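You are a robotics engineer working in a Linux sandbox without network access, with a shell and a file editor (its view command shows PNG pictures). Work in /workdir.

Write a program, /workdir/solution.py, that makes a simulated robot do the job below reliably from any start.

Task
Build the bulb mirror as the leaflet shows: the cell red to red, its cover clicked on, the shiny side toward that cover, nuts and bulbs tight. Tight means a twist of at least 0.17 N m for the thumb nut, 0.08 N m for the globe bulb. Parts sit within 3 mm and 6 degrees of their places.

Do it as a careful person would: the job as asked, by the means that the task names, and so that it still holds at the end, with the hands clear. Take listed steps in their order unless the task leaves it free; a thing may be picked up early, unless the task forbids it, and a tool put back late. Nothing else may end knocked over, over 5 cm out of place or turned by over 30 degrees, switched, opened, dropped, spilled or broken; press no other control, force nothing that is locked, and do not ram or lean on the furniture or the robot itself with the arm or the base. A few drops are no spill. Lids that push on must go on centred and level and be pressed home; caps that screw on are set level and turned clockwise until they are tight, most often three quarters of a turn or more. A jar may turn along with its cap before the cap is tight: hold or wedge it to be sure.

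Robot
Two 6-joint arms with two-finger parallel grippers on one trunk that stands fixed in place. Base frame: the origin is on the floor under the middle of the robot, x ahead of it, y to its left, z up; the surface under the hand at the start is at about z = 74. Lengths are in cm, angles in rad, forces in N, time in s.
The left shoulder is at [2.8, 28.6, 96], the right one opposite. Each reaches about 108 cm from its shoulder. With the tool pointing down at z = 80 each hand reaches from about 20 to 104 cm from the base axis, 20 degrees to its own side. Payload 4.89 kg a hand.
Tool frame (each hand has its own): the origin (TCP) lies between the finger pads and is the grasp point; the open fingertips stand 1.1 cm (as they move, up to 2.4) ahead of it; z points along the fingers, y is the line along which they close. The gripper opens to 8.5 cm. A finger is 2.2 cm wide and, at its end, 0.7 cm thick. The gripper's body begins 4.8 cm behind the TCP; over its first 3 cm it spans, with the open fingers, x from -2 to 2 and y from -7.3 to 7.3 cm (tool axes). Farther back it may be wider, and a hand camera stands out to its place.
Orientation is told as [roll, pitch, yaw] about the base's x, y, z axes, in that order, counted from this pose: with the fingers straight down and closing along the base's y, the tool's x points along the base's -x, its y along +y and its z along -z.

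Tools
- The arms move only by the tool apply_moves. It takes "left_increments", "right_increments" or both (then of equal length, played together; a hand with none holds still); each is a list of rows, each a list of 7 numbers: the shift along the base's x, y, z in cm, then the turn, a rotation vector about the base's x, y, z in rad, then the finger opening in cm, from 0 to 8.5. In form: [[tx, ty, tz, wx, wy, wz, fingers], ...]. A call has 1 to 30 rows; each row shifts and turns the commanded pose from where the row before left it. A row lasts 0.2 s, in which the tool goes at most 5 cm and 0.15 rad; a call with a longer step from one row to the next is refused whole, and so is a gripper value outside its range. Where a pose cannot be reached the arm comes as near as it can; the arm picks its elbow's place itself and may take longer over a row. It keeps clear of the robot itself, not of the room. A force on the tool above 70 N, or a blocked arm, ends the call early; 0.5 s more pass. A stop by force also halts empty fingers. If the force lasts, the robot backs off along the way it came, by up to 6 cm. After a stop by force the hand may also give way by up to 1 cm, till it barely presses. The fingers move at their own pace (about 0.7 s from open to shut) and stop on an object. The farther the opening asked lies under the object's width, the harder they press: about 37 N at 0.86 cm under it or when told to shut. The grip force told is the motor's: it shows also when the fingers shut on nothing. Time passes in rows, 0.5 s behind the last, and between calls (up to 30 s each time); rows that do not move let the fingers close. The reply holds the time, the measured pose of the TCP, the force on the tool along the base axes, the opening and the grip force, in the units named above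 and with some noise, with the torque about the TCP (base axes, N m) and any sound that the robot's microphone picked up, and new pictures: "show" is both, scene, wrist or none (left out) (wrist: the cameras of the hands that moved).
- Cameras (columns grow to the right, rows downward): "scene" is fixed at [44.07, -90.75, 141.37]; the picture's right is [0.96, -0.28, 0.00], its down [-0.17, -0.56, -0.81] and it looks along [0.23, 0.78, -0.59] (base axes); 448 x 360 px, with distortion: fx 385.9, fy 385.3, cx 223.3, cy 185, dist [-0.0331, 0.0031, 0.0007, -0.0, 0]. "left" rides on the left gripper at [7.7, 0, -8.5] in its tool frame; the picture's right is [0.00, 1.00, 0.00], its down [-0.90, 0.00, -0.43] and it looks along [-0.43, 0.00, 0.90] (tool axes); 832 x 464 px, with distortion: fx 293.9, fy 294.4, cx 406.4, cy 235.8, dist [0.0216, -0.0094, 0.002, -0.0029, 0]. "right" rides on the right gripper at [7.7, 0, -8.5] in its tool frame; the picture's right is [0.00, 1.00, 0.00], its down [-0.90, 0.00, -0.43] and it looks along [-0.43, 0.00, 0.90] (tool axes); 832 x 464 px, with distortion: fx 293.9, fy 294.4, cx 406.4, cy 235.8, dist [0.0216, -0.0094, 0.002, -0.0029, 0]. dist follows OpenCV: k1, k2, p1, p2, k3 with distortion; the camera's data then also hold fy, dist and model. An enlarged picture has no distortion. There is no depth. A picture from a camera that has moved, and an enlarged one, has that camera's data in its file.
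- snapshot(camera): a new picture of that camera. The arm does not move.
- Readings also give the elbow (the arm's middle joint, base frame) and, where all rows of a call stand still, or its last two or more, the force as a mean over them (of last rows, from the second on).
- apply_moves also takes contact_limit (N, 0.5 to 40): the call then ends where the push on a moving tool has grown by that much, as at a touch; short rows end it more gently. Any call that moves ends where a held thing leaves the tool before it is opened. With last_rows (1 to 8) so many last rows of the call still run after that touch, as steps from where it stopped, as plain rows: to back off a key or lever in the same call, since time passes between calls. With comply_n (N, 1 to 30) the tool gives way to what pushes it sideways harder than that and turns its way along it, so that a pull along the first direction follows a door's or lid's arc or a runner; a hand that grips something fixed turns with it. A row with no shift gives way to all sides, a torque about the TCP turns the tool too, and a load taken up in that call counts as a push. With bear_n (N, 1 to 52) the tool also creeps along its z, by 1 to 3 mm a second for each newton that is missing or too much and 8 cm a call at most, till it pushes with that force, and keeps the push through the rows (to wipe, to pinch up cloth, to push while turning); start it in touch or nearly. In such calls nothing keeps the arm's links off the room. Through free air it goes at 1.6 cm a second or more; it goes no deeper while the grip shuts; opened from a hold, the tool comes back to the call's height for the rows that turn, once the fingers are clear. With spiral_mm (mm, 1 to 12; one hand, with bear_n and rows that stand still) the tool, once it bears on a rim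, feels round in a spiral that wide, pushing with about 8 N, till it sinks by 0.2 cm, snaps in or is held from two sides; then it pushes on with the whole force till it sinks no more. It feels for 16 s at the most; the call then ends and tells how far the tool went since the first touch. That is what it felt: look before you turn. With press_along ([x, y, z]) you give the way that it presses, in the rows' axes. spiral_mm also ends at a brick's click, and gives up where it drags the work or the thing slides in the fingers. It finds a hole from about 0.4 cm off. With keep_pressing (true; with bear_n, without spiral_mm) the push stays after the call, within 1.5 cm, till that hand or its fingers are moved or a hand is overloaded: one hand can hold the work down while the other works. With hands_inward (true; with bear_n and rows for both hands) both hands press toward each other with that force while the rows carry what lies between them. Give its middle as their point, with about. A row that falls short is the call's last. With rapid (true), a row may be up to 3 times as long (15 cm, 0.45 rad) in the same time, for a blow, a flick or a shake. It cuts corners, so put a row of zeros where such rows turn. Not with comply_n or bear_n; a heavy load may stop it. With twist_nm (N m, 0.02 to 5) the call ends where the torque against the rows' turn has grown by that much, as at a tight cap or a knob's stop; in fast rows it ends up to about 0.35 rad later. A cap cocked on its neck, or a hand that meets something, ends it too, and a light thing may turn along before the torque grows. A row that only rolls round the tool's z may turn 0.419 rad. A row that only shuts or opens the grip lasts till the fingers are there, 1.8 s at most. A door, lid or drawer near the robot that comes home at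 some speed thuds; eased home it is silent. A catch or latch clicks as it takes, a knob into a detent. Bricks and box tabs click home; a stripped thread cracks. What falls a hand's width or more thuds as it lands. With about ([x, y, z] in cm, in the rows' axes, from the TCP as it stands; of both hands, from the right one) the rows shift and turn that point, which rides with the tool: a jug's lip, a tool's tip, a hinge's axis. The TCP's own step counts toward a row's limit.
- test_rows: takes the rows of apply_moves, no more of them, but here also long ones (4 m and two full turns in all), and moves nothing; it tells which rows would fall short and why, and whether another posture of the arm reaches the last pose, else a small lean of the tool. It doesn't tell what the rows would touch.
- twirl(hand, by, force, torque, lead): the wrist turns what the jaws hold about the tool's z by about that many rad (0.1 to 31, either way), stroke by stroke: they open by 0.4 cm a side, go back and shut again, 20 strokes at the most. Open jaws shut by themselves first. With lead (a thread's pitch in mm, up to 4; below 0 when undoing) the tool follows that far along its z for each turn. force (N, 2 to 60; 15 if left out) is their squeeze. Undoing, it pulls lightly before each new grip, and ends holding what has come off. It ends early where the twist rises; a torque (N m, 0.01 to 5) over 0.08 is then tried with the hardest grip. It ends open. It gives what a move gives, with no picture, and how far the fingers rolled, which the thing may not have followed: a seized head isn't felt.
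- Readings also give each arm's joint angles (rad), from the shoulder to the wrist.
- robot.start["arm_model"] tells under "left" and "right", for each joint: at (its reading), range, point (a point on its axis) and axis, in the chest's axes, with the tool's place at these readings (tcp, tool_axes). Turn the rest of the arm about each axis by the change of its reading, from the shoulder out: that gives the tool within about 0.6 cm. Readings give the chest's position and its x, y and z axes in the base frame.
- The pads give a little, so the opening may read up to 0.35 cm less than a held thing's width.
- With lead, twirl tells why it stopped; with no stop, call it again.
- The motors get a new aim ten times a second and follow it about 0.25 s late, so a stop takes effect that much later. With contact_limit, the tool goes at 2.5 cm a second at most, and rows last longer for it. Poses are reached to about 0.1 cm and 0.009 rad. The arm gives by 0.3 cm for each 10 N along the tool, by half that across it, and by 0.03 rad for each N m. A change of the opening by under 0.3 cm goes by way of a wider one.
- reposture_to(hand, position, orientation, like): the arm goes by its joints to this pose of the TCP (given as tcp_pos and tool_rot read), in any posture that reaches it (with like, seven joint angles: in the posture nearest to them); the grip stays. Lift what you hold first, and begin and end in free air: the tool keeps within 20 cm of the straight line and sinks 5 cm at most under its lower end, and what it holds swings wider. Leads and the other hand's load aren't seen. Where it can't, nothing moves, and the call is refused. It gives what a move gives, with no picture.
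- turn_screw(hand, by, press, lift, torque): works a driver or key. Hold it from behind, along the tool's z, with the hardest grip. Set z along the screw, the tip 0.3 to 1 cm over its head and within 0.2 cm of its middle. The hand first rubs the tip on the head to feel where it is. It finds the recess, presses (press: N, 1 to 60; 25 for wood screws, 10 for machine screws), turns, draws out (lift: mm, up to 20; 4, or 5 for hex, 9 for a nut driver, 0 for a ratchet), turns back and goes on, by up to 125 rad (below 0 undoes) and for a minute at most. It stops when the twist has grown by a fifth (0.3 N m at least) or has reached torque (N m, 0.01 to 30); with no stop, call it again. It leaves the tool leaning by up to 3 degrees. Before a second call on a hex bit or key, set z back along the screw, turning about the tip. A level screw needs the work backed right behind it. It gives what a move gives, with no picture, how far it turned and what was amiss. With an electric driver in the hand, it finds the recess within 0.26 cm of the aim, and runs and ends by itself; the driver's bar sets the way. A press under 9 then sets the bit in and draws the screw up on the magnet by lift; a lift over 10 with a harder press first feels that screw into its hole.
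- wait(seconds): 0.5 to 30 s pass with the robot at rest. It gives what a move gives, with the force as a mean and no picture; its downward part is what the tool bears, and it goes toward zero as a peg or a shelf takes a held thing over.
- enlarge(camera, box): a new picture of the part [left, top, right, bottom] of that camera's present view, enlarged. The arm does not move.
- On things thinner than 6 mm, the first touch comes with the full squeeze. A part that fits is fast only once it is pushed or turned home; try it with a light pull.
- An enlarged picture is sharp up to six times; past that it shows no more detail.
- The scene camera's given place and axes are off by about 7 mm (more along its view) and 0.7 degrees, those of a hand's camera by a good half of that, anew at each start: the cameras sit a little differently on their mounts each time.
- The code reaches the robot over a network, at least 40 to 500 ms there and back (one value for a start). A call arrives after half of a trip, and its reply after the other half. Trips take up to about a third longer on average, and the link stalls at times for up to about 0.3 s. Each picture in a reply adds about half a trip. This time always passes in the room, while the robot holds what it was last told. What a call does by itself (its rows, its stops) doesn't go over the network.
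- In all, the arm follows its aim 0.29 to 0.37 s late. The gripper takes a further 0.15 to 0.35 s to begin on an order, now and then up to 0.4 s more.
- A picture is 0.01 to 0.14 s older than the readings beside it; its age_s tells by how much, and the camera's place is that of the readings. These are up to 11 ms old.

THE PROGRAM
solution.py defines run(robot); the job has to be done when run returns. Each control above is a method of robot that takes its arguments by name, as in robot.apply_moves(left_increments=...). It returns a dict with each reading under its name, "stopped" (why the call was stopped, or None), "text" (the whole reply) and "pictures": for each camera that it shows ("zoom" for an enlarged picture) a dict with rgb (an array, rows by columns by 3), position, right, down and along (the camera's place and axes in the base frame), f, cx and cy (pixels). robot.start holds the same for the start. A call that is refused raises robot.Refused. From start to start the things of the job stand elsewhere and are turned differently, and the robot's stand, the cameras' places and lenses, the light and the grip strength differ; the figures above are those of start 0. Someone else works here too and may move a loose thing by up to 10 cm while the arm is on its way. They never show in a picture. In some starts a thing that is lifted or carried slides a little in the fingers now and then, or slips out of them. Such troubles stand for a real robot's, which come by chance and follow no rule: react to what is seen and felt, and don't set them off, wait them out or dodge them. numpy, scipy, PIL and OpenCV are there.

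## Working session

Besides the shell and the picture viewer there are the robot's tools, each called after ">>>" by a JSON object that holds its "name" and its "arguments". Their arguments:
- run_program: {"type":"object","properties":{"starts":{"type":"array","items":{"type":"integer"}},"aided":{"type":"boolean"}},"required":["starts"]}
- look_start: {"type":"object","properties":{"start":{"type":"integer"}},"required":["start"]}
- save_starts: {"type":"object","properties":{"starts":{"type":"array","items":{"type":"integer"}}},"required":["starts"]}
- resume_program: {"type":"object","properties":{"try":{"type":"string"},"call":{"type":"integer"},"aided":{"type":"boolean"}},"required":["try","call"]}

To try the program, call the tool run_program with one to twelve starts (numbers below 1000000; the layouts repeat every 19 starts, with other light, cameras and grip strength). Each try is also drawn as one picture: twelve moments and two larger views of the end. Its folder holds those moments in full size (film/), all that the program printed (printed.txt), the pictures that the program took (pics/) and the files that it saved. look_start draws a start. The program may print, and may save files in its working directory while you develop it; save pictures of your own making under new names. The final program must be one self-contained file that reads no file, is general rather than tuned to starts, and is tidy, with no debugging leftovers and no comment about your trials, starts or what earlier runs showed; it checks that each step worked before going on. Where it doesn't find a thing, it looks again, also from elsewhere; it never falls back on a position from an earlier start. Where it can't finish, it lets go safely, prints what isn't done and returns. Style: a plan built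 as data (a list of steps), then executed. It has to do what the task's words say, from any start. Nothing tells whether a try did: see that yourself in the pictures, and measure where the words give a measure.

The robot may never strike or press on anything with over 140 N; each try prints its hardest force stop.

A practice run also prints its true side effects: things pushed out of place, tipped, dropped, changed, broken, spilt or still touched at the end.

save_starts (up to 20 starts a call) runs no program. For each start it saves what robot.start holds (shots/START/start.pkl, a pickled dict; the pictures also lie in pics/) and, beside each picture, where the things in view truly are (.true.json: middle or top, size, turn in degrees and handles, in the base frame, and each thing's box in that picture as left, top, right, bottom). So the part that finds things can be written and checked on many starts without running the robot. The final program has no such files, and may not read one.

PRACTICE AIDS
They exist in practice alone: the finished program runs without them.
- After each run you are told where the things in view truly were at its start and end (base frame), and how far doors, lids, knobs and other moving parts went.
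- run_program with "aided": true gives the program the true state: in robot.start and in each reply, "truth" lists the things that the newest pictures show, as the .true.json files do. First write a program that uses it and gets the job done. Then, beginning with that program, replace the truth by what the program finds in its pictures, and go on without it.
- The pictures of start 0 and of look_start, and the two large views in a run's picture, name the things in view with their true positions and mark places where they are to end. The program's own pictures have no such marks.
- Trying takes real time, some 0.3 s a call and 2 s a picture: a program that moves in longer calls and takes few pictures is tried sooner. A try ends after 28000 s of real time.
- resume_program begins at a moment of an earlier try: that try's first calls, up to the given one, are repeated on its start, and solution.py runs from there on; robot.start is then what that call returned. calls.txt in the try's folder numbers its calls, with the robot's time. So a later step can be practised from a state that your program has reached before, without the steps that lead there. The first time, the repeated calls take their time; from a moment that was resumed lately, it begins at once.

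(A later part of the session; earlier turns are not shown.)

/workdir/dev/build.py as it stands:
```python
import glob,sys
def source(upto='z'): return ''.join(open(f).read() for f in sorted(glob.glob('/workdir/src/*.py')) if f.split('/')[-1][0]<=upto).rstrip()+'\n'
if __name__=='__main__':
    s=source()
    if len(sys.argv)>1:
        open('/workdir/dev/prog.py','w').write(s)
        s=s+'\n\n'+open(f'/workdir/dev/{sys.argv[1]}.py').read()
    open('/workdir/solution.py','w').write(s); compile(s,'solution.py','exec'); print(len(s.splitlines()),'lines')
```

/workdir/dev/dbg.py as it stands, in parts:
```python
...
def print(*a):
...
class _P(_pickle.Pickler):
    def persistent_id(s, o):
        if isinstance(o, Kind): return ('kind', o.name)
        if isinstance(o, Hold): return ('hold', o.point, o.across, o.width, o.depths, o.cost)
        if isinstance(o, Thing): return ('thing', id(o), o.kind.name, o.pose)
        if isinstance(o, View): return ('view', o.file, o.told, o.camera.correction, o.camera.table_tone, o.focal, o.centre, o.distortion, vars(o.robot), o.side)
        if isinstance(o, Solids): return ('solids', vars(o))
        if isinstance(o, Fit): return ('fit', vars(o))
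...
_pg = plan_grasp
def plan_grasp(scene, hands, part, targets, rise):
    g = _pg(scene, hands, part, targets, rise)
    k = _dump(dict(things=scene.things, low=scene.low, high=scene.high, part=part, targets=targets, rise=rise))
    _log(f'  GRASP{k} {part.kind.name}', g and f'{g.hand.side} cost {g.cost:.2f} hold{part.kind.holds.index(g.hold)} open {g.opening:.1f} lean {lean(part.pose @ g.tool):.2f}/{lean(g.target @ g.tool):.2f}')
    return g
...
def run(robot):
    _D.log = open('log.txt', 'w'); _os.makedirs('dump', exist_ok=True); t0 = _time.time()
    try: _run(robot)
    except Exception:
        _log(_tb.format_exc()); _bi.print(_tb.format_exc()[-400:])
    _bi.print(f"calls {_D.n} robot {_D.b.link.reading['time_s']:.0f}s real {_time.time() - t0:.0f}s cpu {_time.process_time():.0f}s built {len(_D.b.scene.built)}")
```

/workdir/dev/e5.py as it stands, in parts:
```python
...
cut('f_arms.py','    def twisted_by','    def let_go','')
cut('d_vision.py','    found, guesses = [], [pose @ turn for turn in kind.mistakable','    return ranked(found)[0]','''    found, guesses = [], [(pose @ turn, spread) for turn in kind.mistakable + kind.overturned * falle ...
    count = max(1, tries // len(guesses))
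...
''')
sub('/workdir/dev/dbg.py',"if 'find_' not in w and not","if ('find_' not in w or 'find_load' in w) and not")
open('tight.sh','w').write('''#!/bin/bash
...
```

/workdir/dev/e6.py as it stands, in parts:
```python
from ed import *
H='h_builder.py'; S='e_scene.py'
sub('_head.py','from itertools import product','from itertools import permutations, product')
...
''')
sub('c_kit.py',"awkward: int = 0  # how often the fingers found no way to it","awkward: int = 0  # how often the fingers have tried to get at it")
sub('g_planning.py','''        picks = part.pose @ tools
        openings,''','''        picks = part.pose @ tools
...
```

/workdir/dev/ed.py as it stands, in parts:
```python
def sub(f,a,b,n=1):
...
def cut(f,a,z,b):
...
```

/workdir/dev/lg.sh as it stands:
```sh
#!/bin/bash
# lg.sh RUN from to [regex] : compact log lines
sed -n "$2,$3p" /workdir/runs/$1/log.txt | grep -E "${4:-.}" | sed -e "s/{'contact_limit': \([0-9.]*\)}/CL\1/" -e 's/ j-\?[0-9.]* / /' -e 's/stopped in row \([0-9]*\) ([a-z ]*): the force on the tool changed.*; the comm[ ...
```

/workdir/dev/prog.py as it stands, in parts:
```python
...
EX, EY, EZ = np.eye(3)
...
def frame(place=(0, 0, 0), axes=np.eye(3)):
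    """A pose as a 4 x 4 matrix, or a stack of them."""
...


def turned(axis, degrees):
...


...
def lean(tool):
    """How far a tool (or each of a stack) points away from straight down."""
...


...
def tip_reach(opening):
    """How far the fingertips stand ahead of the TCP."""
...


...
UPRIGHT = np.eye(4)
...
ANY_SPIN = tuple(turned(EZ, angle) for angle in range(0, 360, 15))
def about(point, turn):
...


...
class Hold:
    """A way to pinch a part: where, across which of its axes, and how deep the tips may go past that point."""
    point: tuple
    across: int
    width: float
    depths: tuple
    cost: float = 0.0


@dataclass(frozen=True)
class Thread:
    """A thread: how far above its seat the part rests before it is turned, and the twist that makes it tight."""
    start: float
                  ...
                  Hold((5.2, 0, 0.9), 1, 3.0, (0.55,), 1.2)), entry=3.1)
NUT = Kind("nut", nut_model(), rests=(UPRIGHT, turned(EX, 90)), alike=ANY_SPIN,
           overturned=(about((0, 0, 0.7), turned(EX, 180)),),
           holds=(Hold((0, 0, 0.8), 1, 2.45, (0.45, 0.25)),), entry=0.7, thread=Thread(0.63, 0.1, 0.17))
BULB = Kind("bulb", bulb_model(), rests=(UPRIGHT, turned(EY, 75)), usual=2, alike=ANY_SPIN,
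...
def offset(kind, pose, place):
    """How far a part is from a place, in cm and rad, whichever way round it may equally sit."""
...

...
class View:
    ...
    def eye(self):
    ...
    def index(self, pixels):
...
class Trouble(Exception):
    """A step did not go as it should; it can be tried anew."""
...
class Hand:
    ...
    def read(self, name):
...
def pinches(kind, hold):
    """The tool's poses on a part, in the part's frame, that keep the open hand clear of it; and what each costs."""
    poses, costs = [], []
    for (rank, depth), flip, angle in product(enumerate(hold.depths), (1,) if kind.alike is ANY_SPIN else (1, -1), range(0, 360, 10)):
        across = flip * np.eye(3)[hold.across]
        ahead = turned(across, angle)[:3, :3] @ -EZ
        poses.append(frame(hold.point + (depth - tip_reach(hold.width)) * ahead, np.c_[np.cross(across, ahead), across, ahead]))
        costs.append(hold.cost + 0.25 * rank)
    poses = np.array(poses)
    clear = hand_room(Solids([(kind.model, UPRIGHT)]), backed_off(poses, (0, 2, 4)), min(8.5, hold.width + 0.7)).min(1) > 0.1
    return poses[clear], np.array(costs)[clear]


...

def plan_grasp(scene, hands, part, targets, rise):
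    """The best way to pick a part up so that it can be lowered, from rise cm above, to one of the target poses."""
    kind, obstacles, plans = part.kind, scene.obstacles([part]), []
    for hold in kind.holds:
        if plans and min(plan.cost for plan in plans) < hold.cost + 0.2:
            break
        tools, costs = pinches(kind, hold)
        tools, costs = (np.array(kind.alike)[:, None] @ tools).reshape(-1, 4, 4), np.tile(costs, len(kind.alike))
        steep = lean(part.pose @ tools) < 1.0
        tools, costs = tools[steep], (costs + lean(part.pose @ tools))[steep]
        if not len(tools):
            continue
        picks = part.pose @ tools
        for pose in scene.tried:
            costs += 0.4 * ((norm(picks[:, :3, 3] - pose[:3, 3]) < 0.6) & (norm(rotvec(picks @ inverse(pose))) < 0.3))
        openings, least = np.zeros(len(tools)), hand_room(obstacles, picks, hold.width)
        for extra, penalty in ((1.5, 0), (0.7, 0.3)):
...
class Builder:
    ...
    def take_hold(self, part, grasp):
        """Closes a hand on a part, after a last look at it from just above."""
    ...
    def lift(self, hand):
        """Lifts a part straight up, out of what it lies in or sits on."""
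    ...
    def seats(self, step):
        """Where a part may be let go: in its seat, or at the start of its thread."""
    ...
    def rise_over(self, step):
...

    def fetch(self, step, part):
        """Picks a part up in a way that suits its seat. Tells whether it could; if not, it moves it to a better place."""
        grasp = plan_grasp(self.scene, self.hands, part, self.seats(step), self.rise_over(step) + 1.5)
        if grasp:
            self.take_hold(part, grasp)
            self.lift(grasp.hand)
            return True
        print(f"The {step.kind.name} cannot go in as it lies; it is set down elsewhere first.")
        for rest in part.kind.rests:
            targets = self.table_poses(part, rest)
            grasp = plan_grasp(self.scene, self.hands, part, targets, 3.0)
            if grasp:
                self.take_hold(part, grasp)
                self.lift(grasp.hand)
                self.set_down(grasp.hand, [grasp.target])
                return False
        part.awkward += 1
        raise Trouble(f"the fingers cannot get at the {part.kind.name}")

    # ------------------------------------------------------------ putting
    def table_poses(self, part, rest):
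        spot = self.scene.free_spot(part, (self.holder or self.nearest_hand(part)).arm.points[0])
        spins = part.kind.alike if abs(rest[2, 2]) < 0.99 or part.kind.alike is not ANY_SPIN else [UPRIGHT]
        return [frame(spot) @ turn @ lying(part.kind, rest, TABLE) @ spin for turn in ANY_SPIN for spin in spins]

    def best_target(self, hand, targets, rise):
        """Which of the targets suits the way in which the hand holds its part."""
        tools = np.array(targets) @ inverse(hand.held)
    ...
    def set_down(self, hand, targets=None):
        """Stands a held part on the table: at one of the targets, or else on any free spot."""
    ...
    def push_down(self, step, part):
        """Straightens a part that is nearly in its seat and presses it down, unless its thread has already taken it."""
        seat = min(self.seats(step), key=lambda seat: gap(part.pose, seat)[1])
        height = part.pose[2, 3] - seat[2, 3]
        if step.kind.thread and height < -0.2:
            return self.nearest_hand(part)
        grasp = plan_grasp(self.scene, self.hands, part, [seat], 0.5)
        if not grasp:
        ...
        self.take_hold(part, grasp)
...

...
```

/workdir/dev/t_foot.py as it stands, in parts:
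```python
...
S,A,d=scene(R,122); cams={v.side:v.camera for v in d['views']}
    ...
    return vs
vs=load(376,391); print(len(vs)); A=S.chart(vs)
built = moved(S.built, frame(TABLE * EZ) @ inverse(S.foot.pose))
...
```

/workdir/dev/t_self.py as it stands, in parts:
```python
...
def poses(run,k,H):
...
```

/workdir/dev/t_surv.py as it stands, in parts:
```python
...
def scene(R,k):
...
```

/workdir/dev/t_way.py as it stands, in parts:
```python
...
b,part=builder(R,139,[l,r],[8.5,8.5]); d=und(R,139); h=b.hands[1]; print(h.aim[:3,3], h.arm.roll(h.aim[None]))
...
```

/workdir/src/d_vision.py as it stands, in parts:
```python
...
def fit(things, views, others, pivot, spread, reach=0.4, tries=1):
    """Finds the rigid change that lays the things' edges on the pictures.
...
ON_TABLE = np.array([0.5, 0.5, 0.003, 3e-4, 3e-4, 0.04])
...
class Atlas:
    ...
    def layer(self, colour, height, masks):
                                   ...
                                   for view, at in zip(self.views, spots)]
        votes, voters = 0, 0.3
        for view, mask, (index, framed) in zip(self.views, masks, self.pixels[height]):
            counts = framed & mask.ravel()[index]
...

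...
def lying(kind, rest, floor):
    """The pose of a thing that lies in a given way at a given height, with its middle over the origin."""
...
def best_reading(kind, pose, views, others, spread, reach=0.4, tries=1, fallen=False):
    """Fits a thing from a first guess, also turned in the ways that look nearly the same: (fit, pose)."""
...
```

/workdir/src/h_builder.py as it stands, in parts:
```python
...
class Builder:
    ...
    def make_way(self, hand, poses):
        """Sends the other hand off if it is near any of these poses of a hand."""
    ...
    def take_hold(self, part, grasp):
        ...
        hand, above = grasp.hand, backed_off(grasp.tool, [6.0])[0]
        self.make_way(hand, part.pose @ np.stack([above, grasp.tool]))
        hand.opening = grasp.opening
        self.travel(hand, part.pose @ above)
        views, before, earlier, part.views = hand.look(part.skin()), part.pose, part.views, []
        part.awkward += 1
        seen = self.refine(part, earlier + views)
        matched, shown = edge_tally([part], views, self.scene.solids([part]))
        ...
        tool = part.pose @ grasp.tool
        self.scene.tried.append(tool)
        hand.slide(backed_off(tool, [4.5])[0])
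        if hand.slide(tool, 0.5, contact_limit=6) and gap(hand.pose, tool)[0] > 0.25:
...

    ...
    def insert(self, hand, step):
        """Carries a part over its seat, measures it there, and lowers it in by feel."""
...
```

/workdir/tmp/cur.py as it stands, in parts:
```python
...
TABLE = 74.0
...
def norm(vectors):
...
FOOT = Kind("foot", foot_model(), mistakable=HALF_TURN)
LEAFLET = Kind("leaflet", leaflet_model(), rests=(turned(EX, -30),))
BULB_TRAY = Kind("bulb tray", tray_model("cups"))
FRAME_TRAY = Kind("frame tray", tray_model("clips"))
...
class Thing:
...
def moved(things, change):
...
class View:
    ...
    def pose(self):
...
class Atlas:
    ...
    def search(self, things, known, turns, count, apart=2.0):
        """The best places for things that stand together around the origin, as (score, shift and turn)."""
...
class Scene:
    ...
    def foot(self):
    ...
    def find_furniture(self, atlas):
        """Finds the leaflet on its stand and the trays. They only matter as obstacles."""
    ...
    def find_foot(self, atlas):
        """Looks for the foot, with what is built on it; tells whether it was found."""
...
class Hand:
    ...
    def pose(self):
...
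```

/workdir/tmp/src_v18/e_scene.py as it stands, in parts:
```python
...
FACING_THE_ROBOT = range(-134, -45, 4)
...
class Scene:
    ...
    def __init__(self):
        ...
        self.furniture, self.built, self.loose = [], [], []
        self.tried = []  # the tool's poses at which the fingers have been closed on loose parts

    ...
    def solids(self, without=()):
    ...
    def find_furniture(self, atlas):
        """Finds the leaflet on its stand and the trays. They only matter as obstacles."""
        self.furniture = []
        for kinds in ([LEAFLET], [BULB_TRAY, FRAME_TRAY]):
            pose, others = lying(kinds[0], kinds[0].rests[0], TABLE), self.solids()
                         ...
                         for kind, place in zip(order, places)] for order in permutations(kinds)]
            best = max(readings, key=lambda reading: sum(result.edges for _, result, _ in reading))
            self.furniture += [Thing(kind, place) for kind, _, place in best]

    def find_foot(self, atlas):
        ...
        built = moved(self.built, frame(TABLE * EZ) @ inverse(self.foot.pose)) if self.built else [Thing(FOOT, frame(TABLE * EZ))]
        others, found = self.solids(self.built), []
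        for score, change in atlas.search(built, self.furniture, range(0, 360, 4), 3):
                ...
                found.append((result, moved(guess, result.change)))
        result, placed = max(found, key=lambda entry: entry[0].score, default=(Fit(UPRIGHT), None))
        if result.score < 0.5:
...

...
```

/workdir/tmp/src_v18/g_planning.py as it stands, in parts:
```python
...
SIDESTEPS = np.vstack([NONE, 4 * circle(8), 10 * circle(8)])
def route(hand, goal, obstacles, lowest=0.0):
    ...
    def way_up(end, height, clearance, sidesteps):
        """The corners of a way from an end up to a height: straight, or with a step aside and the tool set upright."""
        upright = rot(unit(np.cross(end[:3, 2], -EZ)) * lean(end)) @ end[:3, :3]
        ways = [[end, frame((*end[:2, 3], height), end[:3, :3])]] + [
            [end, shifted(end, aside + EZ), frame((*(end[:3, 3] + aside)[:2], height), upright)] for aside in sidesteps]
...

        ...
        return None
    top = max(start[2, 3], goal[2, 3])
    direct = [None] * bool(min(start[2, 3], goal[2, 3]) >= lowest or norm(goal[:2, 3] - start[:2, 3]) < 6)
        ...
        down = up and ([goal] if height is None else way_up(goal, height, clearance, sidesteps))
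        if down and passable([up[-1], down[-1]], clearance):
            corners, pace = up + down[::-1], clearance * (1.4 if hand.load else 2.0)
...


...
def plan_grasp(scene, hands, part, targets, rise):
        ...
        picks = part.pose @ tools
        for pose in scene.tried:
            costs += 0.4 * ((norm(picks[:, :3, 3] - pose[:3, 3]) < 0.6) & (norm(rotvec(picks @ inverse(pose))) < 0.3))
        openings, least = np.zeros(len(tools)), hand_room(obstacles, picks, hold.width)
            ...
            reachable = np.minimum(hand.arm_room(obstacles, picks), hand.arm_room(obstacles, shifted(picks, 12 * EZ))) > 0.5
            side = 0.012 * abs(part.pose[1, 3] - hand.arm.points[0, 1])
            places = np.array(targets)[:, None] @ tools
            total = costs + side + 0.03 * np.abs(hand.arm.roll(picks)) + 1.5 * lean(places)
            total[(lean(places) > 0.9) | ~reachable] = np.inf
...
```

```bash
cd /workdir; cat dev/und.py
```

```text
"load dumps of a run with the current source"
from lib import *
import cur
KINDS={k.name:k for k in vars(cur).values() if isinstance(k,Kind)}
class U(pickle.Unpickler):
    def persistent_load(s,p):
        c=s.__dict__.setdefault('c',{})
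        if p[0]=='kind': return KINDS[p[1]]
        if p[0]=='hold': return Hold(*p[1:])
        if p[0]=='thing': return c.setdefault(p[1],Thing(KINDS[p[2]],p[3]))
        if p[0]=='solids': o=Solids([]); vars(o).update(p[1]); return o
        if p[0]=='fit': return Fit(**p[1])
        v=View.__new__(View); v.file,v.told=p[1:3]; v.camera=c.setdefault(p[9],Camera(p[3],p[4])); v.focal,v.centre,v.distortion=p[5:8]; v.robot=Solids([]); vars(v.robot).update(p[8])
        v.rgb=cv2.imread(v.file)[...,::-1]; v.size=np.array(v.rgb.shape[1::-1]); v.cache={}; v.side=p[9]; return v
def rundir(r): return glob.glob(f'/workdir/runs/{r}')[0]
def und(r,k): return U(open(f'{rundir(r)}/dump/{k}.pkl','rb')).load()
def draw(view,things,others):
    im=np.ascontiguousarray(view.rgb[...,::-1]).copy(); e=measure_edges(view,things,others,.1)
    for u,ok in zip(view.project(e.points),e.matched): cv2.circle(im,tuple(int(a) for a in np.round(u*8)),12,(0,255,0) if ok else (0,0,255),-1,cv2.LINE_AA,3)
    h,w=im.shape[:2]; k=min(464/h,832/w); im=cv2.resize(im,None,fx=k,fy=k,interpolation=cv2.INTER_AREA); return np.pad(im,((0,464-im.shape[0]),(0,832-im.shape[1]),(0,0)))
if __name__=='__main__':
    ims=[]
    for k in sys.argv[2:]:
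        d=und(sys.argv[1],k); T=moved(d['things'],d['result'].change) if 'result' in d else d['things']
        ims+=[draw(v,T,d['others']) for v in (d['views'][-2:] if 'result' in d else d['views'])]
    sheet(ims,'/workdir/tmp/a.png',2 if len(ims)<7 else 3,832 if len(ims)<7 else 600)
```

```bash
cd /workdir && ls; ls dev | tr '\n' ' '; cat dev/lib.py dev/st_slip.py dev/t_bulb.py | head -90
```

```text
dev
pics
runs
shots
solution.py
src
start0
tmp
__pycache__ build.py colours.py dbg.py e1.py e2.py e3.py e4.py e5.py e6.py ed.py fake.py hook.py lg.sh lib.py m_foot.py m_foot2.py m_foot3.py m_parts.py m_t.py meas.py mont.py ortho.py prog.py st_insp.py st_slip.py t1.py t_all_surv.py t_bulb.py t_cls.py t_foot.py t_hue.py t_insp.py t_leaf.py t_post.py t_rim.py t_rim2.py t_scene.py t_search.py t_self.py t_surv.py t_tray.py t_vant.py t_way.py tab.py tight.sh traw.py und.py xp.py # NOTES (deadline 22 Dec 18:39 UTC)
import sys,json,pickle,time,glob,os; sys.path.insert(0,'/workdir/dev')
import build; open(f'/workdir/tmp/cur{os.getpid()}','w').write(build.source()); os.replace(f'/workdir/tmp/cur{os.getpid()}','/workdir/tmp/cur.py'); sys.path.insert(0,'/workdir/tmp')
from cur import *
np.set_printoptions(precision=2,suppress=True,linewidth=200)
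def truth(s):
    T={}
    for c in ['scene','left','right']:
        for t in json.load(open(f'/workdir/shots/{s%19}/pics/000_{c}.true.json'))['things']: T[(t['name'],tuple(t['centre']))]=t
    return list(T.values())
MOUNT0=frame([7.68,0,-8.48],np.array([[0,1,0],[-.9023,0,-.4311],[-.4311,0,.9023]]).T)
def mkview(pic,cam,w=8.5):
    v=View(pic,cam,None); v.robot=Solids([(gripper_model(w),v.told@inverse(MOUNT0))]); return v
def overlay(view,groups,others=None):
    im=np.ascontiguousarray(view.rgb[...,::-1]).copy(); allt=[t for g in groups for t in g]+list(others or [])
    for g in groups:
        e=measure_edges(view,g,solids_of([t for t in allt if t not in g]),.1)
        for u,ok in zip(view.project(e.points),e.matched): cv2.circle(im,tuple(int(a) for a in np.round(u*8)),8,(0,255,0) if ok else (0,0,255),-1,cv2.LINE_AA,3)
    return im
def sheet(ims,out,cols=2,w=832):
    ims=[cv2.resize(i,(w,int(w*464/832)),interpolation=cv2.INTER_AREA) for i in ims]
    while len(ims)%cols: ims.append(ims[0]*0)
    cv2.imwrite(out,np.vstack([np.hstack(ims[i:i+cols]) for i in range(0,len(ims),cols)]))
def yaw(p): return np.degrees(np.arctan2(p[1,0],p[0,0]))
import re,glob,sys
for f in sorted(glob.glob('/workdir/runs/01[5-9]_*/log.txt')+glob.glob('/workdir/runs/02*/log.txt')):
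    L=open(f).read().split('\n'); out=[]; kind=None; n=0; z0=None; first=False
    for l in L:
        m=re.match(r'\s+GRASP\d+ ([a-z ]+) (left|right)',l)
        if m: kind=m[1]
        if 'fetch>lift' in l and 'contact_limit' in l: n+=1; first=True; best=(0,0)
        m=re.match(r'\s+FIT(\d+) ([a-z ]+) (\d+)v e([\d.]+)\((\d+)\) c([\d.]+) moved ([\d.]+)/([\d.]+) at \[([^\]]*)\].*TRUE d\[([^\]]*)\].* (\S+)$',l)
        if m and first and 'measure_load' in m[11] and m[2]!='foot':
            first=False; d=[float(x) for x in m[10].split()]
            if float(m[7])>.45 or abs(d[2])>.45: out.append(f'{n}:{m[2]} moved {m[7]} d{d}')
        if 'not in the fingers' in l: out.append(f'{n}:{kind} DROP'); first=False
    print(f.split('/')[-2],n,out)
from und import *
import copy
R='016_start22'
def redo(v,box0,n,box):
    sc=lambda b:min(832/(b[2]-b[0]),464/(b[3]-b[1])); mid=lambda b:np.array([b[0]+b[2],b[1]+b[3]])/2
    w=copy.copy(v); w.cache={}; w.rgb=cv2.imread(f'{rundir(R)}/dump/v{n}.png')[...,::-1]; w.size=np.array(w.rgb.shape[1::-1])
    def m(b):
        h=np.array([416,232])/sc(b); return np.clip(mid(b),h,np.array([832,464])-h)
    w.focal=v.focal/sc(box0)*sc(box); w.centre=((v.centre+.5-[416,232])/sc(box0)+m(box0)-m(box))*sc(box)+[416,232]-.5; return w
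d=und(R,113); r,l=d['views']
A=[redo(l,[286,91,552,315],570,[334,232,473,347]),redo(r,[251,329,390,433],571,[230,385,368,463])]
B=[redo(l,[286,91,552,315],573,[334,230,473,339]),redo(r,[251,329,390,433],574,[232,385,370,463])]
others=solids_of(d['things'])
if __name__=='__main__':
    tool=l.told@inverse(MOUNT0); print(tool[:3,3])
    part=Thing(BULB,frame(tool[:3,3]+[0,0,-4.42])); ims=[]
    for V in (A,B):
        for spread in (GLOBE_IN_FINGERS,GLOBE_IN_FINGERS*[1,1,1,.2,.2,.2]):
            for tries in (1,4):
                res=fit([part],V,others,frame(carry(part.pose,GLOBE),tool[:3,:3]),spread,.4,tries); p=res.change@part.pose
                print(tries,spread[3],f'e{res.edges:.2f}({res.shown:.0f}) c{res.colour:.2f}',carry(p,GLOBE)-carry(part.pose,GLOBE),np.degrees(p[:2,2]),[np.round(edge_tally([Thing(BULB,p)],[v],others)) for v in V])
            if V is A: ims+=[draw(v,[Thing(BULB,p)],others) for v in V]
    sheet(ims,'/workdir/tmp/a.png')
```

```bash
cd /workdir && cp -r src tmp/src_v19 && cat > tmp/e.py <<'EOF'
import sys; sys.path.insert(0,'/workdir/dev')
from ed import *
sub('g_planning.py','''        """The corners of a way from an end up to a height: straight, or with a step aside and the tool set upright."""
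''','''        """The corners of a way from an end up to a height: straight, or with a step aside and the tool set upright."""
        height = max(height, end[2, 3])
''')
cut('g_planning.py','    top = max(start[2, 3], goal[2, 3])','        if down and passable','''    bottom, top = sorted((start[2, 3], goal[2, 3]))
    direct = [bottom] * bool(norm(goal[:2, 3] - start[:2, 3]) < 6)
    heights = [*direct, *np.arange(max(bottom, lowest), top, 4), *(max(top, lowest) + np.array([0, 1.5, 3, 6, 10, 15, 20]))]
    for clearance, height, sidesteps in [*product([2.2], heights, [()]), *product([1.0], [*heights[:-3], bottom], [()]),
                                         *product([1.0], max(top, lowest) + np.array([1, 8, 16]), [SIDESTEPS]),
                                         *product([1.0], top + np.arange(0, 9, 2), [()])]:
        up = way_up(start, height, clearance, sidesteps)
        down = up and way_up(goal, height, clearance, sidesteps)
''')
sub('g_planning.py','''        for pose in scene.tried:
''','''        for _, pose in scene.tried:
''')
sub('g_planning.py','''            side = 0.012 * abs(part.pose[1, 3] - hand.arm.points[0, 1])
''','''            side = 0.012 * abs(part.pose[1, 3] - hand.arm.points[0, 1])
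            side += 0.3 * sum(who is hand and norm(pose[:3, 3] - picks[:, :3, 3]).min() < 1 for who, pose in scene.tried)
''')
sub('e_scene.py',"self.tried = []  # the tool's poses at which the fingers have been closed on loose parts","self.tried = []  # the hands, and their poses, that have gone for loose parts")
sub('h_builder.py','''        self.make_way(hand, part.pose @ np.stack([above, grasp.tool]))
''','''        self.scene.tried.append((hand, part.pose @ grasp.tool))
        part.awkward += 1
        self.make_way(hand, part.pose @ np.stack([above, grasp.tool]))
''')
sub('h_builder.py','''part.views, []
        part.awkward += 1
''','''part.views, []
''')
sub('h_builder.py','''        self.scene.tried.append(tool)
''','')
EOF
python tmp/e.py; export OMP_NUM_THREADS=1 OPENBLAS_NUM_THREADS=1; cd dev; python t_way.py 2>&1 | tail -3; ls ../runs/019_start38/pics | wc -l; ls ../runs/019_start38/pics | tail -8; grep -n snapshot ../runs/019_start38/log.txt | tail -40 | cut -c1-70 | tr '\n' ';'
```

```text
21 [2.55] [-9.] (array([[ 0.43,  0.95,  0.09,  1.07,  1.57, -2.34]]), array([False]))
25 [2.55] [-9.] (array([[ 0.43,  0.94,  0.02,  1.03,  1.56, -2.34]]), array([False]))
True
364
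535_right.json
535_right.png
537_left.json
537_left.png
539_zoom.json
539_zoom.png
541_zoom.json
541_zoom.png
602:403 r snapshot  survey>overview>glance;604:405 l snapshot  survey>overview>glance;607:407 l snapshot  survey>overview>glance;609:409 r snapshot  survey>overview>glance;611:411 l snapshot  survey>overview>glance;613:413 r snapshot  survey>overview>glance;615:415 r snapshot  survey>overview>glance;617:417 l snapshot  survey>overview>glance;619:419 r snapshot  survey>overview>glance;621:421 l snapshot  survey>overview>glance;638:423 l snapshot  survey>overview>glance;640:425 r snapshot  survey>overview>glance;642:427 l snapshot  survey>overview>glance;644:429 r snapshot  survey>overview>glance;646:431 r snapshot  survey>overview>glance;648:433 l snapshot  survey>overview>glance;650:435 r snapshot  survey>overview>glance;652:437 l snapshot  survey>overview>glance;669:439 l snapshot  survey>overview>glance;671:441 r snapshot  survey>overview>glance;673:443 l snapshot  survey>overview>glance;675:445 r snapshot  survey>overview>glance;677:447 r snapshot  survey>overview>glance;679:449 l snapshot  survey>overview>glance;681:451 r snapshot  survey>overview>glance;683:453 l snapshot  survey>overview>glance;700:455 l snapshot  survey>overview>glance;702:457 r snapshot  survey>overview>glance;704:459 l snapshot  survey>overview>glance;706:461 r snapshot  survey>overview>glance;708:463 r snapshot  survey>overview>glance;710:465 l snapshot  survey>overview>glance;712:467 r snapshot  survey>overview>glance;714:469 l snapshot  survey>overview>glance;738:474 l snapshot  survey>overview>glance;740:476 r snapshot  survey>overview>glance;742:478 l snapshot  survey>overview>glance;746:481 r snapshot  survey>overview>glance;750:484 r snapshot  survey>overview>glance;752:486 l snapshot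  survey>overview>glance;
```

```bash
cd /workdir && grep -n -E "^###|SURVEY" runs/019_start38/log.txt | cut -c1-140 | tail -24; ls runs/019_start38/pics | grep json | tr '\n' ' ' | tail -c 1500; dev/lg.sh 019_start38 555 603 'snapshot|###' 80
```

```text
18:  SURVEY2 32s
143:### Done: the cell, red end to the red plate.
193:### Done: the cover.
242:### Done: the first post, groove inward.
291:### Done: the second post, groove inward.
350:### Done: the panel, shiny side to the cover.
400:### Done: the light bar.
521:### Done: the first nut.
539:### At the second nut: the nut is not in the fingers any more.
557:  SURVEY122 16s
588:### At the second nut: the foot is not to be seen.
596:### One view is left out: there is no free way for the right hand.
600:### One view is left out: there is no free way for the left hand.
605:### At the second nut: the foot is not to be seen.
622:  SURVEY123 21s
653:  SURVEY124 24s
684:  SURVEY125 16s
715:  SURVEY126 22s
735:### The nut is looked for anew.
744:### One view is left out: there is no free way for the right hand.
748:### One view is left out: there is no free way for the left hand.
753:### At the second nut: the foot is not to be seen.
762:### The nut is looked for anew.
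229_zoom.json 231_zoom.json 232_zoom.json 233_zoom.json 234_zoom.json 248_zoom.json 249_zoom.json 251_zoom.json 252_zoom.json 255_zoom.json 258_zoom.json 259_zoom.json 267_zoom.json 269_zoom.json 272_zoom.json 273_zoom.json 274_zoom.json 275_zoom.json 284_zoom.json 285_zoom.json 287_zoom.json 288_zoom.json 290_zoom.json 293_zoom.json 301_zoom.json 305_zoom.json 307_zoom.json 308_zoom.json 316_zoom.json 318_zoom.json 324_zoom.json 331_zoom.json 337_zoom.json 345_zoom.json 351_zoom.json 359_zoom.json 365_zoom.json 372_zoom.json 388_zoom.json 390_zoom.json 392_zoom.json 395_zoom.json 404_left.json 407_right.json 409_left.json 411_right.json 413_right.json 415_left.json 418_right.json 420_left.json 422_left.json 424_right.json 426_left.json 429_right.json 431_right.json 433_left.json 435_right.json 437_left.json 439_left.json 441_right.json 443_left.json 447_right.json 450_right.json 452_left.json 454_left.json 456_right.json 458_left.json 460_right.json 462_right.json 464_left.json 466_right.json 468_left.json 471_left.json 473_right.json 475_left.json 477_right.json 479_right.json 481_left.json 483_right.json 485_left.json 488_left.json 490_right.json 492_left.json 494_right.json 496_right.json 498_left.json 500_right.json 502_left.json 505_left.json 507_right.json 509_left.json 511_right.json 513_right.json 515_left.json 517_right.json 519_left.json 521_zoom.json 525_left.json 527_right.json 529_left.json 532_right.json 535_right.json 537_left.json 539_zoom.json 541_zoom.json 375 l snapshot  survey>overview>glance
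377 l snapshot  survey>overview>glance
379 r snapshot  survey>overview>glance
381 l snapshot  survey>overview>glance
383 r snapshot  survey>overview>glance
385 r snapshot  survey>overview>glance
387 l snapshot  survey>overview>glance
389 r snapshot  survey>overview>glance
391 l snapshot  survey>overview>glance
### At the second nut: the foot is not to be seen.
393 l snapshot  survey>overview>glance
395 r snapshot  survey>overview>glance
397 l snapshot  survey>overview>glance
### One view is left out: there is no free way for the right hand.
400 r snapshot  survey>overview>glance
### One view is left out: there is no free way for the left hand.
403 r snapshot  survey>overview>glance
```

```bash
cd /workdir/dev && export OMP_NUM_THREADS=1 OPENBLAS_NUM_THREADS=1; sed -i 's/vs=load(376,391)/vs=load(*map(int,sys.argv[1:3]))/' t_foot.py; cat >> t_foot.py <<'EOF'
print(S.foot.pose[:3,3],yaw(S.foot.pose))
S.find_furniture(A)
for t in S.furniture: print(t.kind.name,t.pose[:3,3],yaw(t.pose))
for sc,ch in A.search(built,S.furniture,range(0,360,4),3): print(sc,ch[:3,3],yaw(ch))
for sc,ch in A.search(built[:1],S.furniture,range(0,360,4),3): print('foot only',sc,ch[:3,3],yaw(ch))
print(S.find_foot(A))
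EOF
python t_foot.py 422 437; python t_foot.py 404 420
```

```text
8
0.19226594269275665 [77.5 -7.   0. ] -84.00000000000003
0.17732414603233337 [74.  -6.5  0. ] 59.99999999999999
0.163961261510849 [72. -5.  0.] 40.0
0.8498916225413914 512.1211918002587 0.9208349564991557
[78.27 -7.2  74.  ] -81.52653155460538
leaflet [74.43 -8.75 74.  ] -79.82403962896935
frame tray [68.11 22.66 74.  ] -93.84221962935224
bulb tray [ 67.97 -35.59  74.  ] -90.95267976233917
0.07677474617958069 [ 54. -15.   0.] 92.0
0.07612897455692291 [69.5 33.5  0. ] 72.0
0.07534484565258026 [ 54. -12.   0.] 92.0
foot only 0.056793659925460815 [100.  -33.5   0. ] -68.00000000000001
foot only 0.051165539771318436 [102. -33.   0.] -72.00000000000001
foot only 0.05030018836259842 [ 99. -30.   0.] 19.999999999999996
False
8
0.3117692172527313 [78.  -7.5  0. ] -80.00000000000003
0.20275302231311798 [78.5 -5.5  0. ] -87.99999999999999
0.19203200936317444 [76.  -7.5  0. ] -76.00000000000001
0.8431322342756988 1034.0285164406528 0.8952916460701927
[78.27 -7.2  74.  ] -81.52653155460538
leaflet [86.97 -9.32 74.  ] -89.22261653935648
frame tray [68.14 22.69 74.  ] -93.87098857526765
bulb tray [ 67.97 -35.7   74.  ] -90.73535998869055
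0.3117692172527313 [78.  -7.5  0. ] -80.00000000000003
0.20275302231311798 [78.5 -5.5  0. ] -87.99999999999999
0.19203200936317444 [76.  -7.5  0. ] -76.00000000000001
foot only 0.29184862971305847 [74.5 -8.   0. ] 96.00000000000001
foot only 0.27373552322387695 [77.5 -7.5  0. ] -80.00000000000003
foot only 0.2219981700181961 [76. -6.  0.] 84.0
True
```

```bash
cd /workdir && cat > tmp/e.py <<'EOF'
import sys; sys.path.insert(0,'/workdir/dev')
from ed import *
cut('e_scene.py','        self.furniture = []\n        for kinds in','            best = max(readings','''        before, self.furniture = self.furniture, []
        for kinds in ([LEAFLET], [BULB_TRAY, FRAME_TRAY]):
            pose, others = lying(kinds[0], kinds[0].rests[0], TABLE), self.solids()
            found = atlas.search([Thing(kinds[0], pose)], self.built, FACING_THE_ROBOT, len(kinds), 20)
            places = [change @ pose for score, change in found if score > 0.35]
            guesses = [[(thing.kind, thing.pose) for thing in before if thing.kind in kinds]]
            guesses += [zip(order, places) for order in permutations(kinds)]
            readings = [[(kind, *best_reading(kind, place, atlas.views, others, ON_TABLE, 1.0, 4)) for kind, place in guess]
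                        for guess in guesses]
''')
cut('e_scene.py','        others, found = self.solids(self.built), []','        result, placed = max(','''        guesses = [moved(built, change @ turn) for score, change in atlas.search(built, self.furniture, range(0, 360, 4), 3)
                   if score > 0.15 for turn in FOOT.mistakable]
        others, found = self.solids(self.built), []
        for guess in guesses + [self.built] * bool(self.built):
            result = fit(guess, atlas.views, others, guess[0].pose, ON_TABLE, 0.9)
            found.append((result, moved(guess, result.change)))
''')
sub('d_vision.py','''        votes, voters = 0, 0.3
''','''        votes, voters = np.zeros(self.grid.shape[:2], np.float32), 0.3
''')
EOF
python tmp/e.py; cd dev; export OMP_NUM_THREADS=1 OPENBLAS_NUM_THREADS=1; python t_foot.py 422 437 | tail -11 & python t_foot.py 439 452 | tail -11; wait
```

```text
[78.27 -7.2  74.  ] -81.52653155460538
leaflet [86.77 -9.4  74.  ] -89.28721882819406
bulb tray [ 67.97 -36.39  74.  ] -89.6529548025629
frame tray [68.13 22.7  74.  ] -94.05974271952044
0.13311444222927094 [73.5 -8.5  0. ] 112.0
0.12665678560733795 [74. -6.  0.] 56.0
0.12355285882949829 [71.5 -5.   0. ] 36.0
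foot only 0.27767106890678406 [78.  -7.5  0. ] -84.00000000000003
foot only 0.2169208973646164 [74.5 -8.   0. ] 96.00000000000001
foot only 0.19238878786563873 [77.5 -5.5  0. ] -80.00000000000003
True
[78.27 -7.2  74.  ] -81.52653155460538
leaflet [87.05 -9.56 74.  ] -89.61797512792592
frame tray [68.14 22.68 74.  ] -93.62043226828905
bulb tray [ 68.06 -36.04  74.  ] -90.18047051741016
0.19232617318630219 [77.5 -7.   0. ] -84.00000000000003
0.17771659791469574 [74.  -6.5  0. ] 59.99999999999999
0.16656160354614258 [71.5 -5.   0. ] 40.0
foot only 0.2597768008708954 [74.5 -8.   0. ] 96.00000000000001
foot only 0.24765078723430634 [77.5 -7.   0. ] -84.00000000000003
foot only 0.19566655158996582 [77.5 -9.   0. ] -84.00000000000003
True
```

```bash
cd /workdir && cat > tmp/e.py <<'EOF'
import sys; sys.path.insert(0,'/workdir/dev')
from ed import *
cut('e_scene.py','        guesses = [moved(built, change @ turn) for score','        others, found = self.solids(self.built), []','''        places = [place for count in {1, len(built)} for place in atlas.search(built[:count], self.furniture, range(0, 360, 4), 3)]
        guesses = [moved(built, change @ turn) for score, change in places if score > 0.15 for turn in FOOT.mistakable]
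''')
sub('c_kit.py','''    cost: float = 0.0


@dataclass(frozen=True)
class Thread''','''    cost: float = 0.0
    aside: float = 0.0  # how far the point lies off the middle of the pads


@dataclass(frozen=True)
class Thread''')
sub('c_kit.py','''rests=(UPRIGHT, turned(EX, 90)), alike=ANY_SPIN,
           overturned=(about((0, 0, 0.7), turned(EX, 180)),),
           holds=(Hold((0, 0, 0.8), 1, 2.45, (0.45, 0.25)),), entry=0.7, thread=Thread(0.63, 0.1, 0.17))''','''rests=(UPRIGHT, turned(EX, 90), turned(EX, 180)), alike=ANY_SPIN,
           overturned=(about((0, 0, 0.7), turned(EX, 180)),),
           holds=(Hold((0, 0, 0.8), 1, 2.45, (0.45, 0.25)), Hold((0, 0, 0.75), 1, 2.45, (0.35, 0.18), 1.0, 0.78)),
           entry=0.7, thread=Thread(0.63, 0.1, 0.17))''')
cut('g_planning.py','    for (rank, depth), flip, angle in product(','        costs.append(hold.cost','''    flips = (1,) if kind.alike is ANY_SPIN else (1, -1)
    for (rank, depth), aside, flip, angle in product(enumerate(hold.depths), {hold.aside, -hold.aside}, flips, range(0, 360, 10)):
        across = flip * np.eye(3)[hold.across]
        ahead = turned(across, angle)[:3, :3] @ -EZ
        poses.append(frame(hold.point, np.c_[np.cross(across, ahead), across, ahead]) @ frame((aside, 0, depth - tip_reach(hold.width))))
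''')
s=open('/workdir/src/g_planning.py').read(); i=s.index('def plan_grasp')
t=s[i:].replace('def plan_grasp(scene, hands, part, targets, rise):','def plan_grasp(scene, hands, part, source, targets, rise):').replace('part.pose','source').replace('to pick a part up so that','to pick a part up from a pose so that').replace('tools) < 1.0','tools) < 1.08')
open('/workdir/src/g_planning.py','w').write(s[:i]+t)
cut('h_builder.py','    def fetch(self, step, part):','    # ------------------------------------------------------------ putting','''    def grasp_for_seat(self, step, part, source):
        return plan_grasp(self.scene, self.hands, part, source, self.seats(step), self.rise_over(step) + 1.5)

    def grasp_for_table(self, step, part):
        """A grasp that takes a part to a bare spot: if possible, so that it can go in from there."""
        grasps = []
        for rest in part.kind.rests:
            targets = self.table_poses(part, rest)
            while targets and (grasp := plan_grasp(self.scene, self.hands, part, part.pose, targets, 3.0)):
                if self.grasp_for_seat(step, part, grasp.target):
                    return grasp
                grasps.append(grasp)
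                targets = [target for target in targets if offset(part.kind, target, grasp.target)[1] > 0.4]
        return grasps[0] if grasps else None

    def fetch(self, step, part):
        """Picks a part up in a way that suits its seat. Tells whether it could; if not, it moves it to a better place."""
        direct = self.grasp_for_seat(step, part, part.pose)
        grasp = direct or self.grasp_for_table(step, part)
        if not grasp:
            part.awkward += 1
            raise Trouble(f"the fingers cannot get at the {part.kind.name}")
        self.take_hold(part, grasp)
        self.lift(grasp.hand)
        if not direct:
            print(f"The {step.kind.name} cannot go in as it lies; it is set down elsewhere first.")
            self.set_down(grasp.hand, [grasp.target])
            part.awkward = 0
        return bool(direct)

''')
sub('h_builder.py','plan_grasp(self.scene, self.hands, part, [seat], 0.5)','plan_grasp(self.scene, self.hands, part, part.pose, [seat], 0.5)')
sub('/workdir/dev/dbg.py','def plan_grasp(scene, hands, part, targets, rise):\n    g = _pg(scene, hands, part, targets, rise)','def plan_grasp(scene, hands, part, source, targets, rise):\n    g = _pg(scene, hands, part, source, targets, rise)')
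sub('/workdir/dev/dbg.py','lean(part.pose @ g.tool)','lean(source @ g.tool)')
sub('/workdir/dev/dbg.py','part=part, targets=targets','part=part, source=source, targets=targets')
sub('/workdir/dev/dbg.py','o.depths, o.cost)','o.depths, o.cost, o.aside)')
sub('/workdir/dev/dbg.py',"_os.makedirs('dump', exist_ok=True);","_os.makedirs('dump', exist_ok=True); _pickle.dump(dict(robot.start), open('dump/start.pkl', 'wb'));")
EOF
python tmp/e.py; grep -n -E "^###|SURVEY|GRASP" runs/019_start63/log.txt | cut -c1-140 | tail -32; grep -n plan_grasp dev/*.py | grep -v -E 'prog.py|dbg.py' | cut -c1-150
```

```text
287:### Done: the second post, groove inward.
296:  GRASP79 panel left cost 0.17 hold0 open 2.0 lean 0.01/0.00
343:### Done: the panel, shiny side to the cover.
351:  GRASP90 light bar left cost 0.08 hold0 open 4.5 lean 0.00/0.00
391:### Done: the light bar.
397:  GRASP100 nut right cost 0.48 hold0 open 4.0 lean 0.01/0.00
522:### Done: the first nut.
529:  GRASP120 nut right cost 0.51 hold0 open 4.0 lean 0.02/0.00
541:### At the second nut: the nut is not in the fingers any more.
559:  SURVEY123 11s
585:  GRASP130 nut None
586:### The nut cannot go in as it lies; it is set down elsewhere first.
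587:  GRASP131 nut None
588:  GRASP132 nut None
589:### At the second nut: the fingers cannot get at the nut.
601:  GRASP139 nut None
602:### The nut cannot go in as it lies; it is set down elsewhere first.
603:  GRASP140 nut None
604:  GRASP141 nut None
605:### At the second nut: the fingers cannot get at the nut.
606:### The nut is looked for anew.
623:  SURVEY142 21s
648:  GRASP149 nut None
649:### The nut cannot go in as it lies; it is set down elsewhere first.
650:  GRASP150 nut None
651:  GRASP151 nut None
652:### At the second nut: the fingers cannot get at the nut.
663:  GRASP158 nut None
664:### The nut cannot go in as it lies; it is set down elsewhere first.
665:  GRASP159 nut None
666:  GRASP160 nut None
667:### At the second nut: the fingers cannot get at the nut.
dev/e1.py:325:        grasp = plan_grasp(self.scene, self.hands, part, [seat], 0.5)
dev/e5.py:24:cut(H,'        grasp = plan_grasp(self.scene, self.hands, part, [seat], 0.5)','    def misfit','''        height = part.pose[2, 3] - seat
dev/e5.py:27:        grasp = plan_grasp(self.scene, self.hands, part, [seat], 0.5)
dev/fake.py:80:    Builder.__init__=init; cur.plan_grasp=plan; T0=time.time(); cur.print=lambda m:m.startswith('Done') or print(m)
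dev/fake.py:84:INIT,PG=Builder.__init__,plan_grasp
dev/t_way.py:9:g=plan_grasp(b.scene,b.hands,part,d['targets'],d['rise']); goal=part.pose@backed_off(g.tool,[6.])[0]; O=b.obstacles(h); print(goal, h.a
```

>>> {"name": "save_starts", "arguments": {"starts": [63]}}

```text
shots/63: start.pkl, pics/000_scene.true.json, pics/000_right.true.json, pics/000_left.true.json
```

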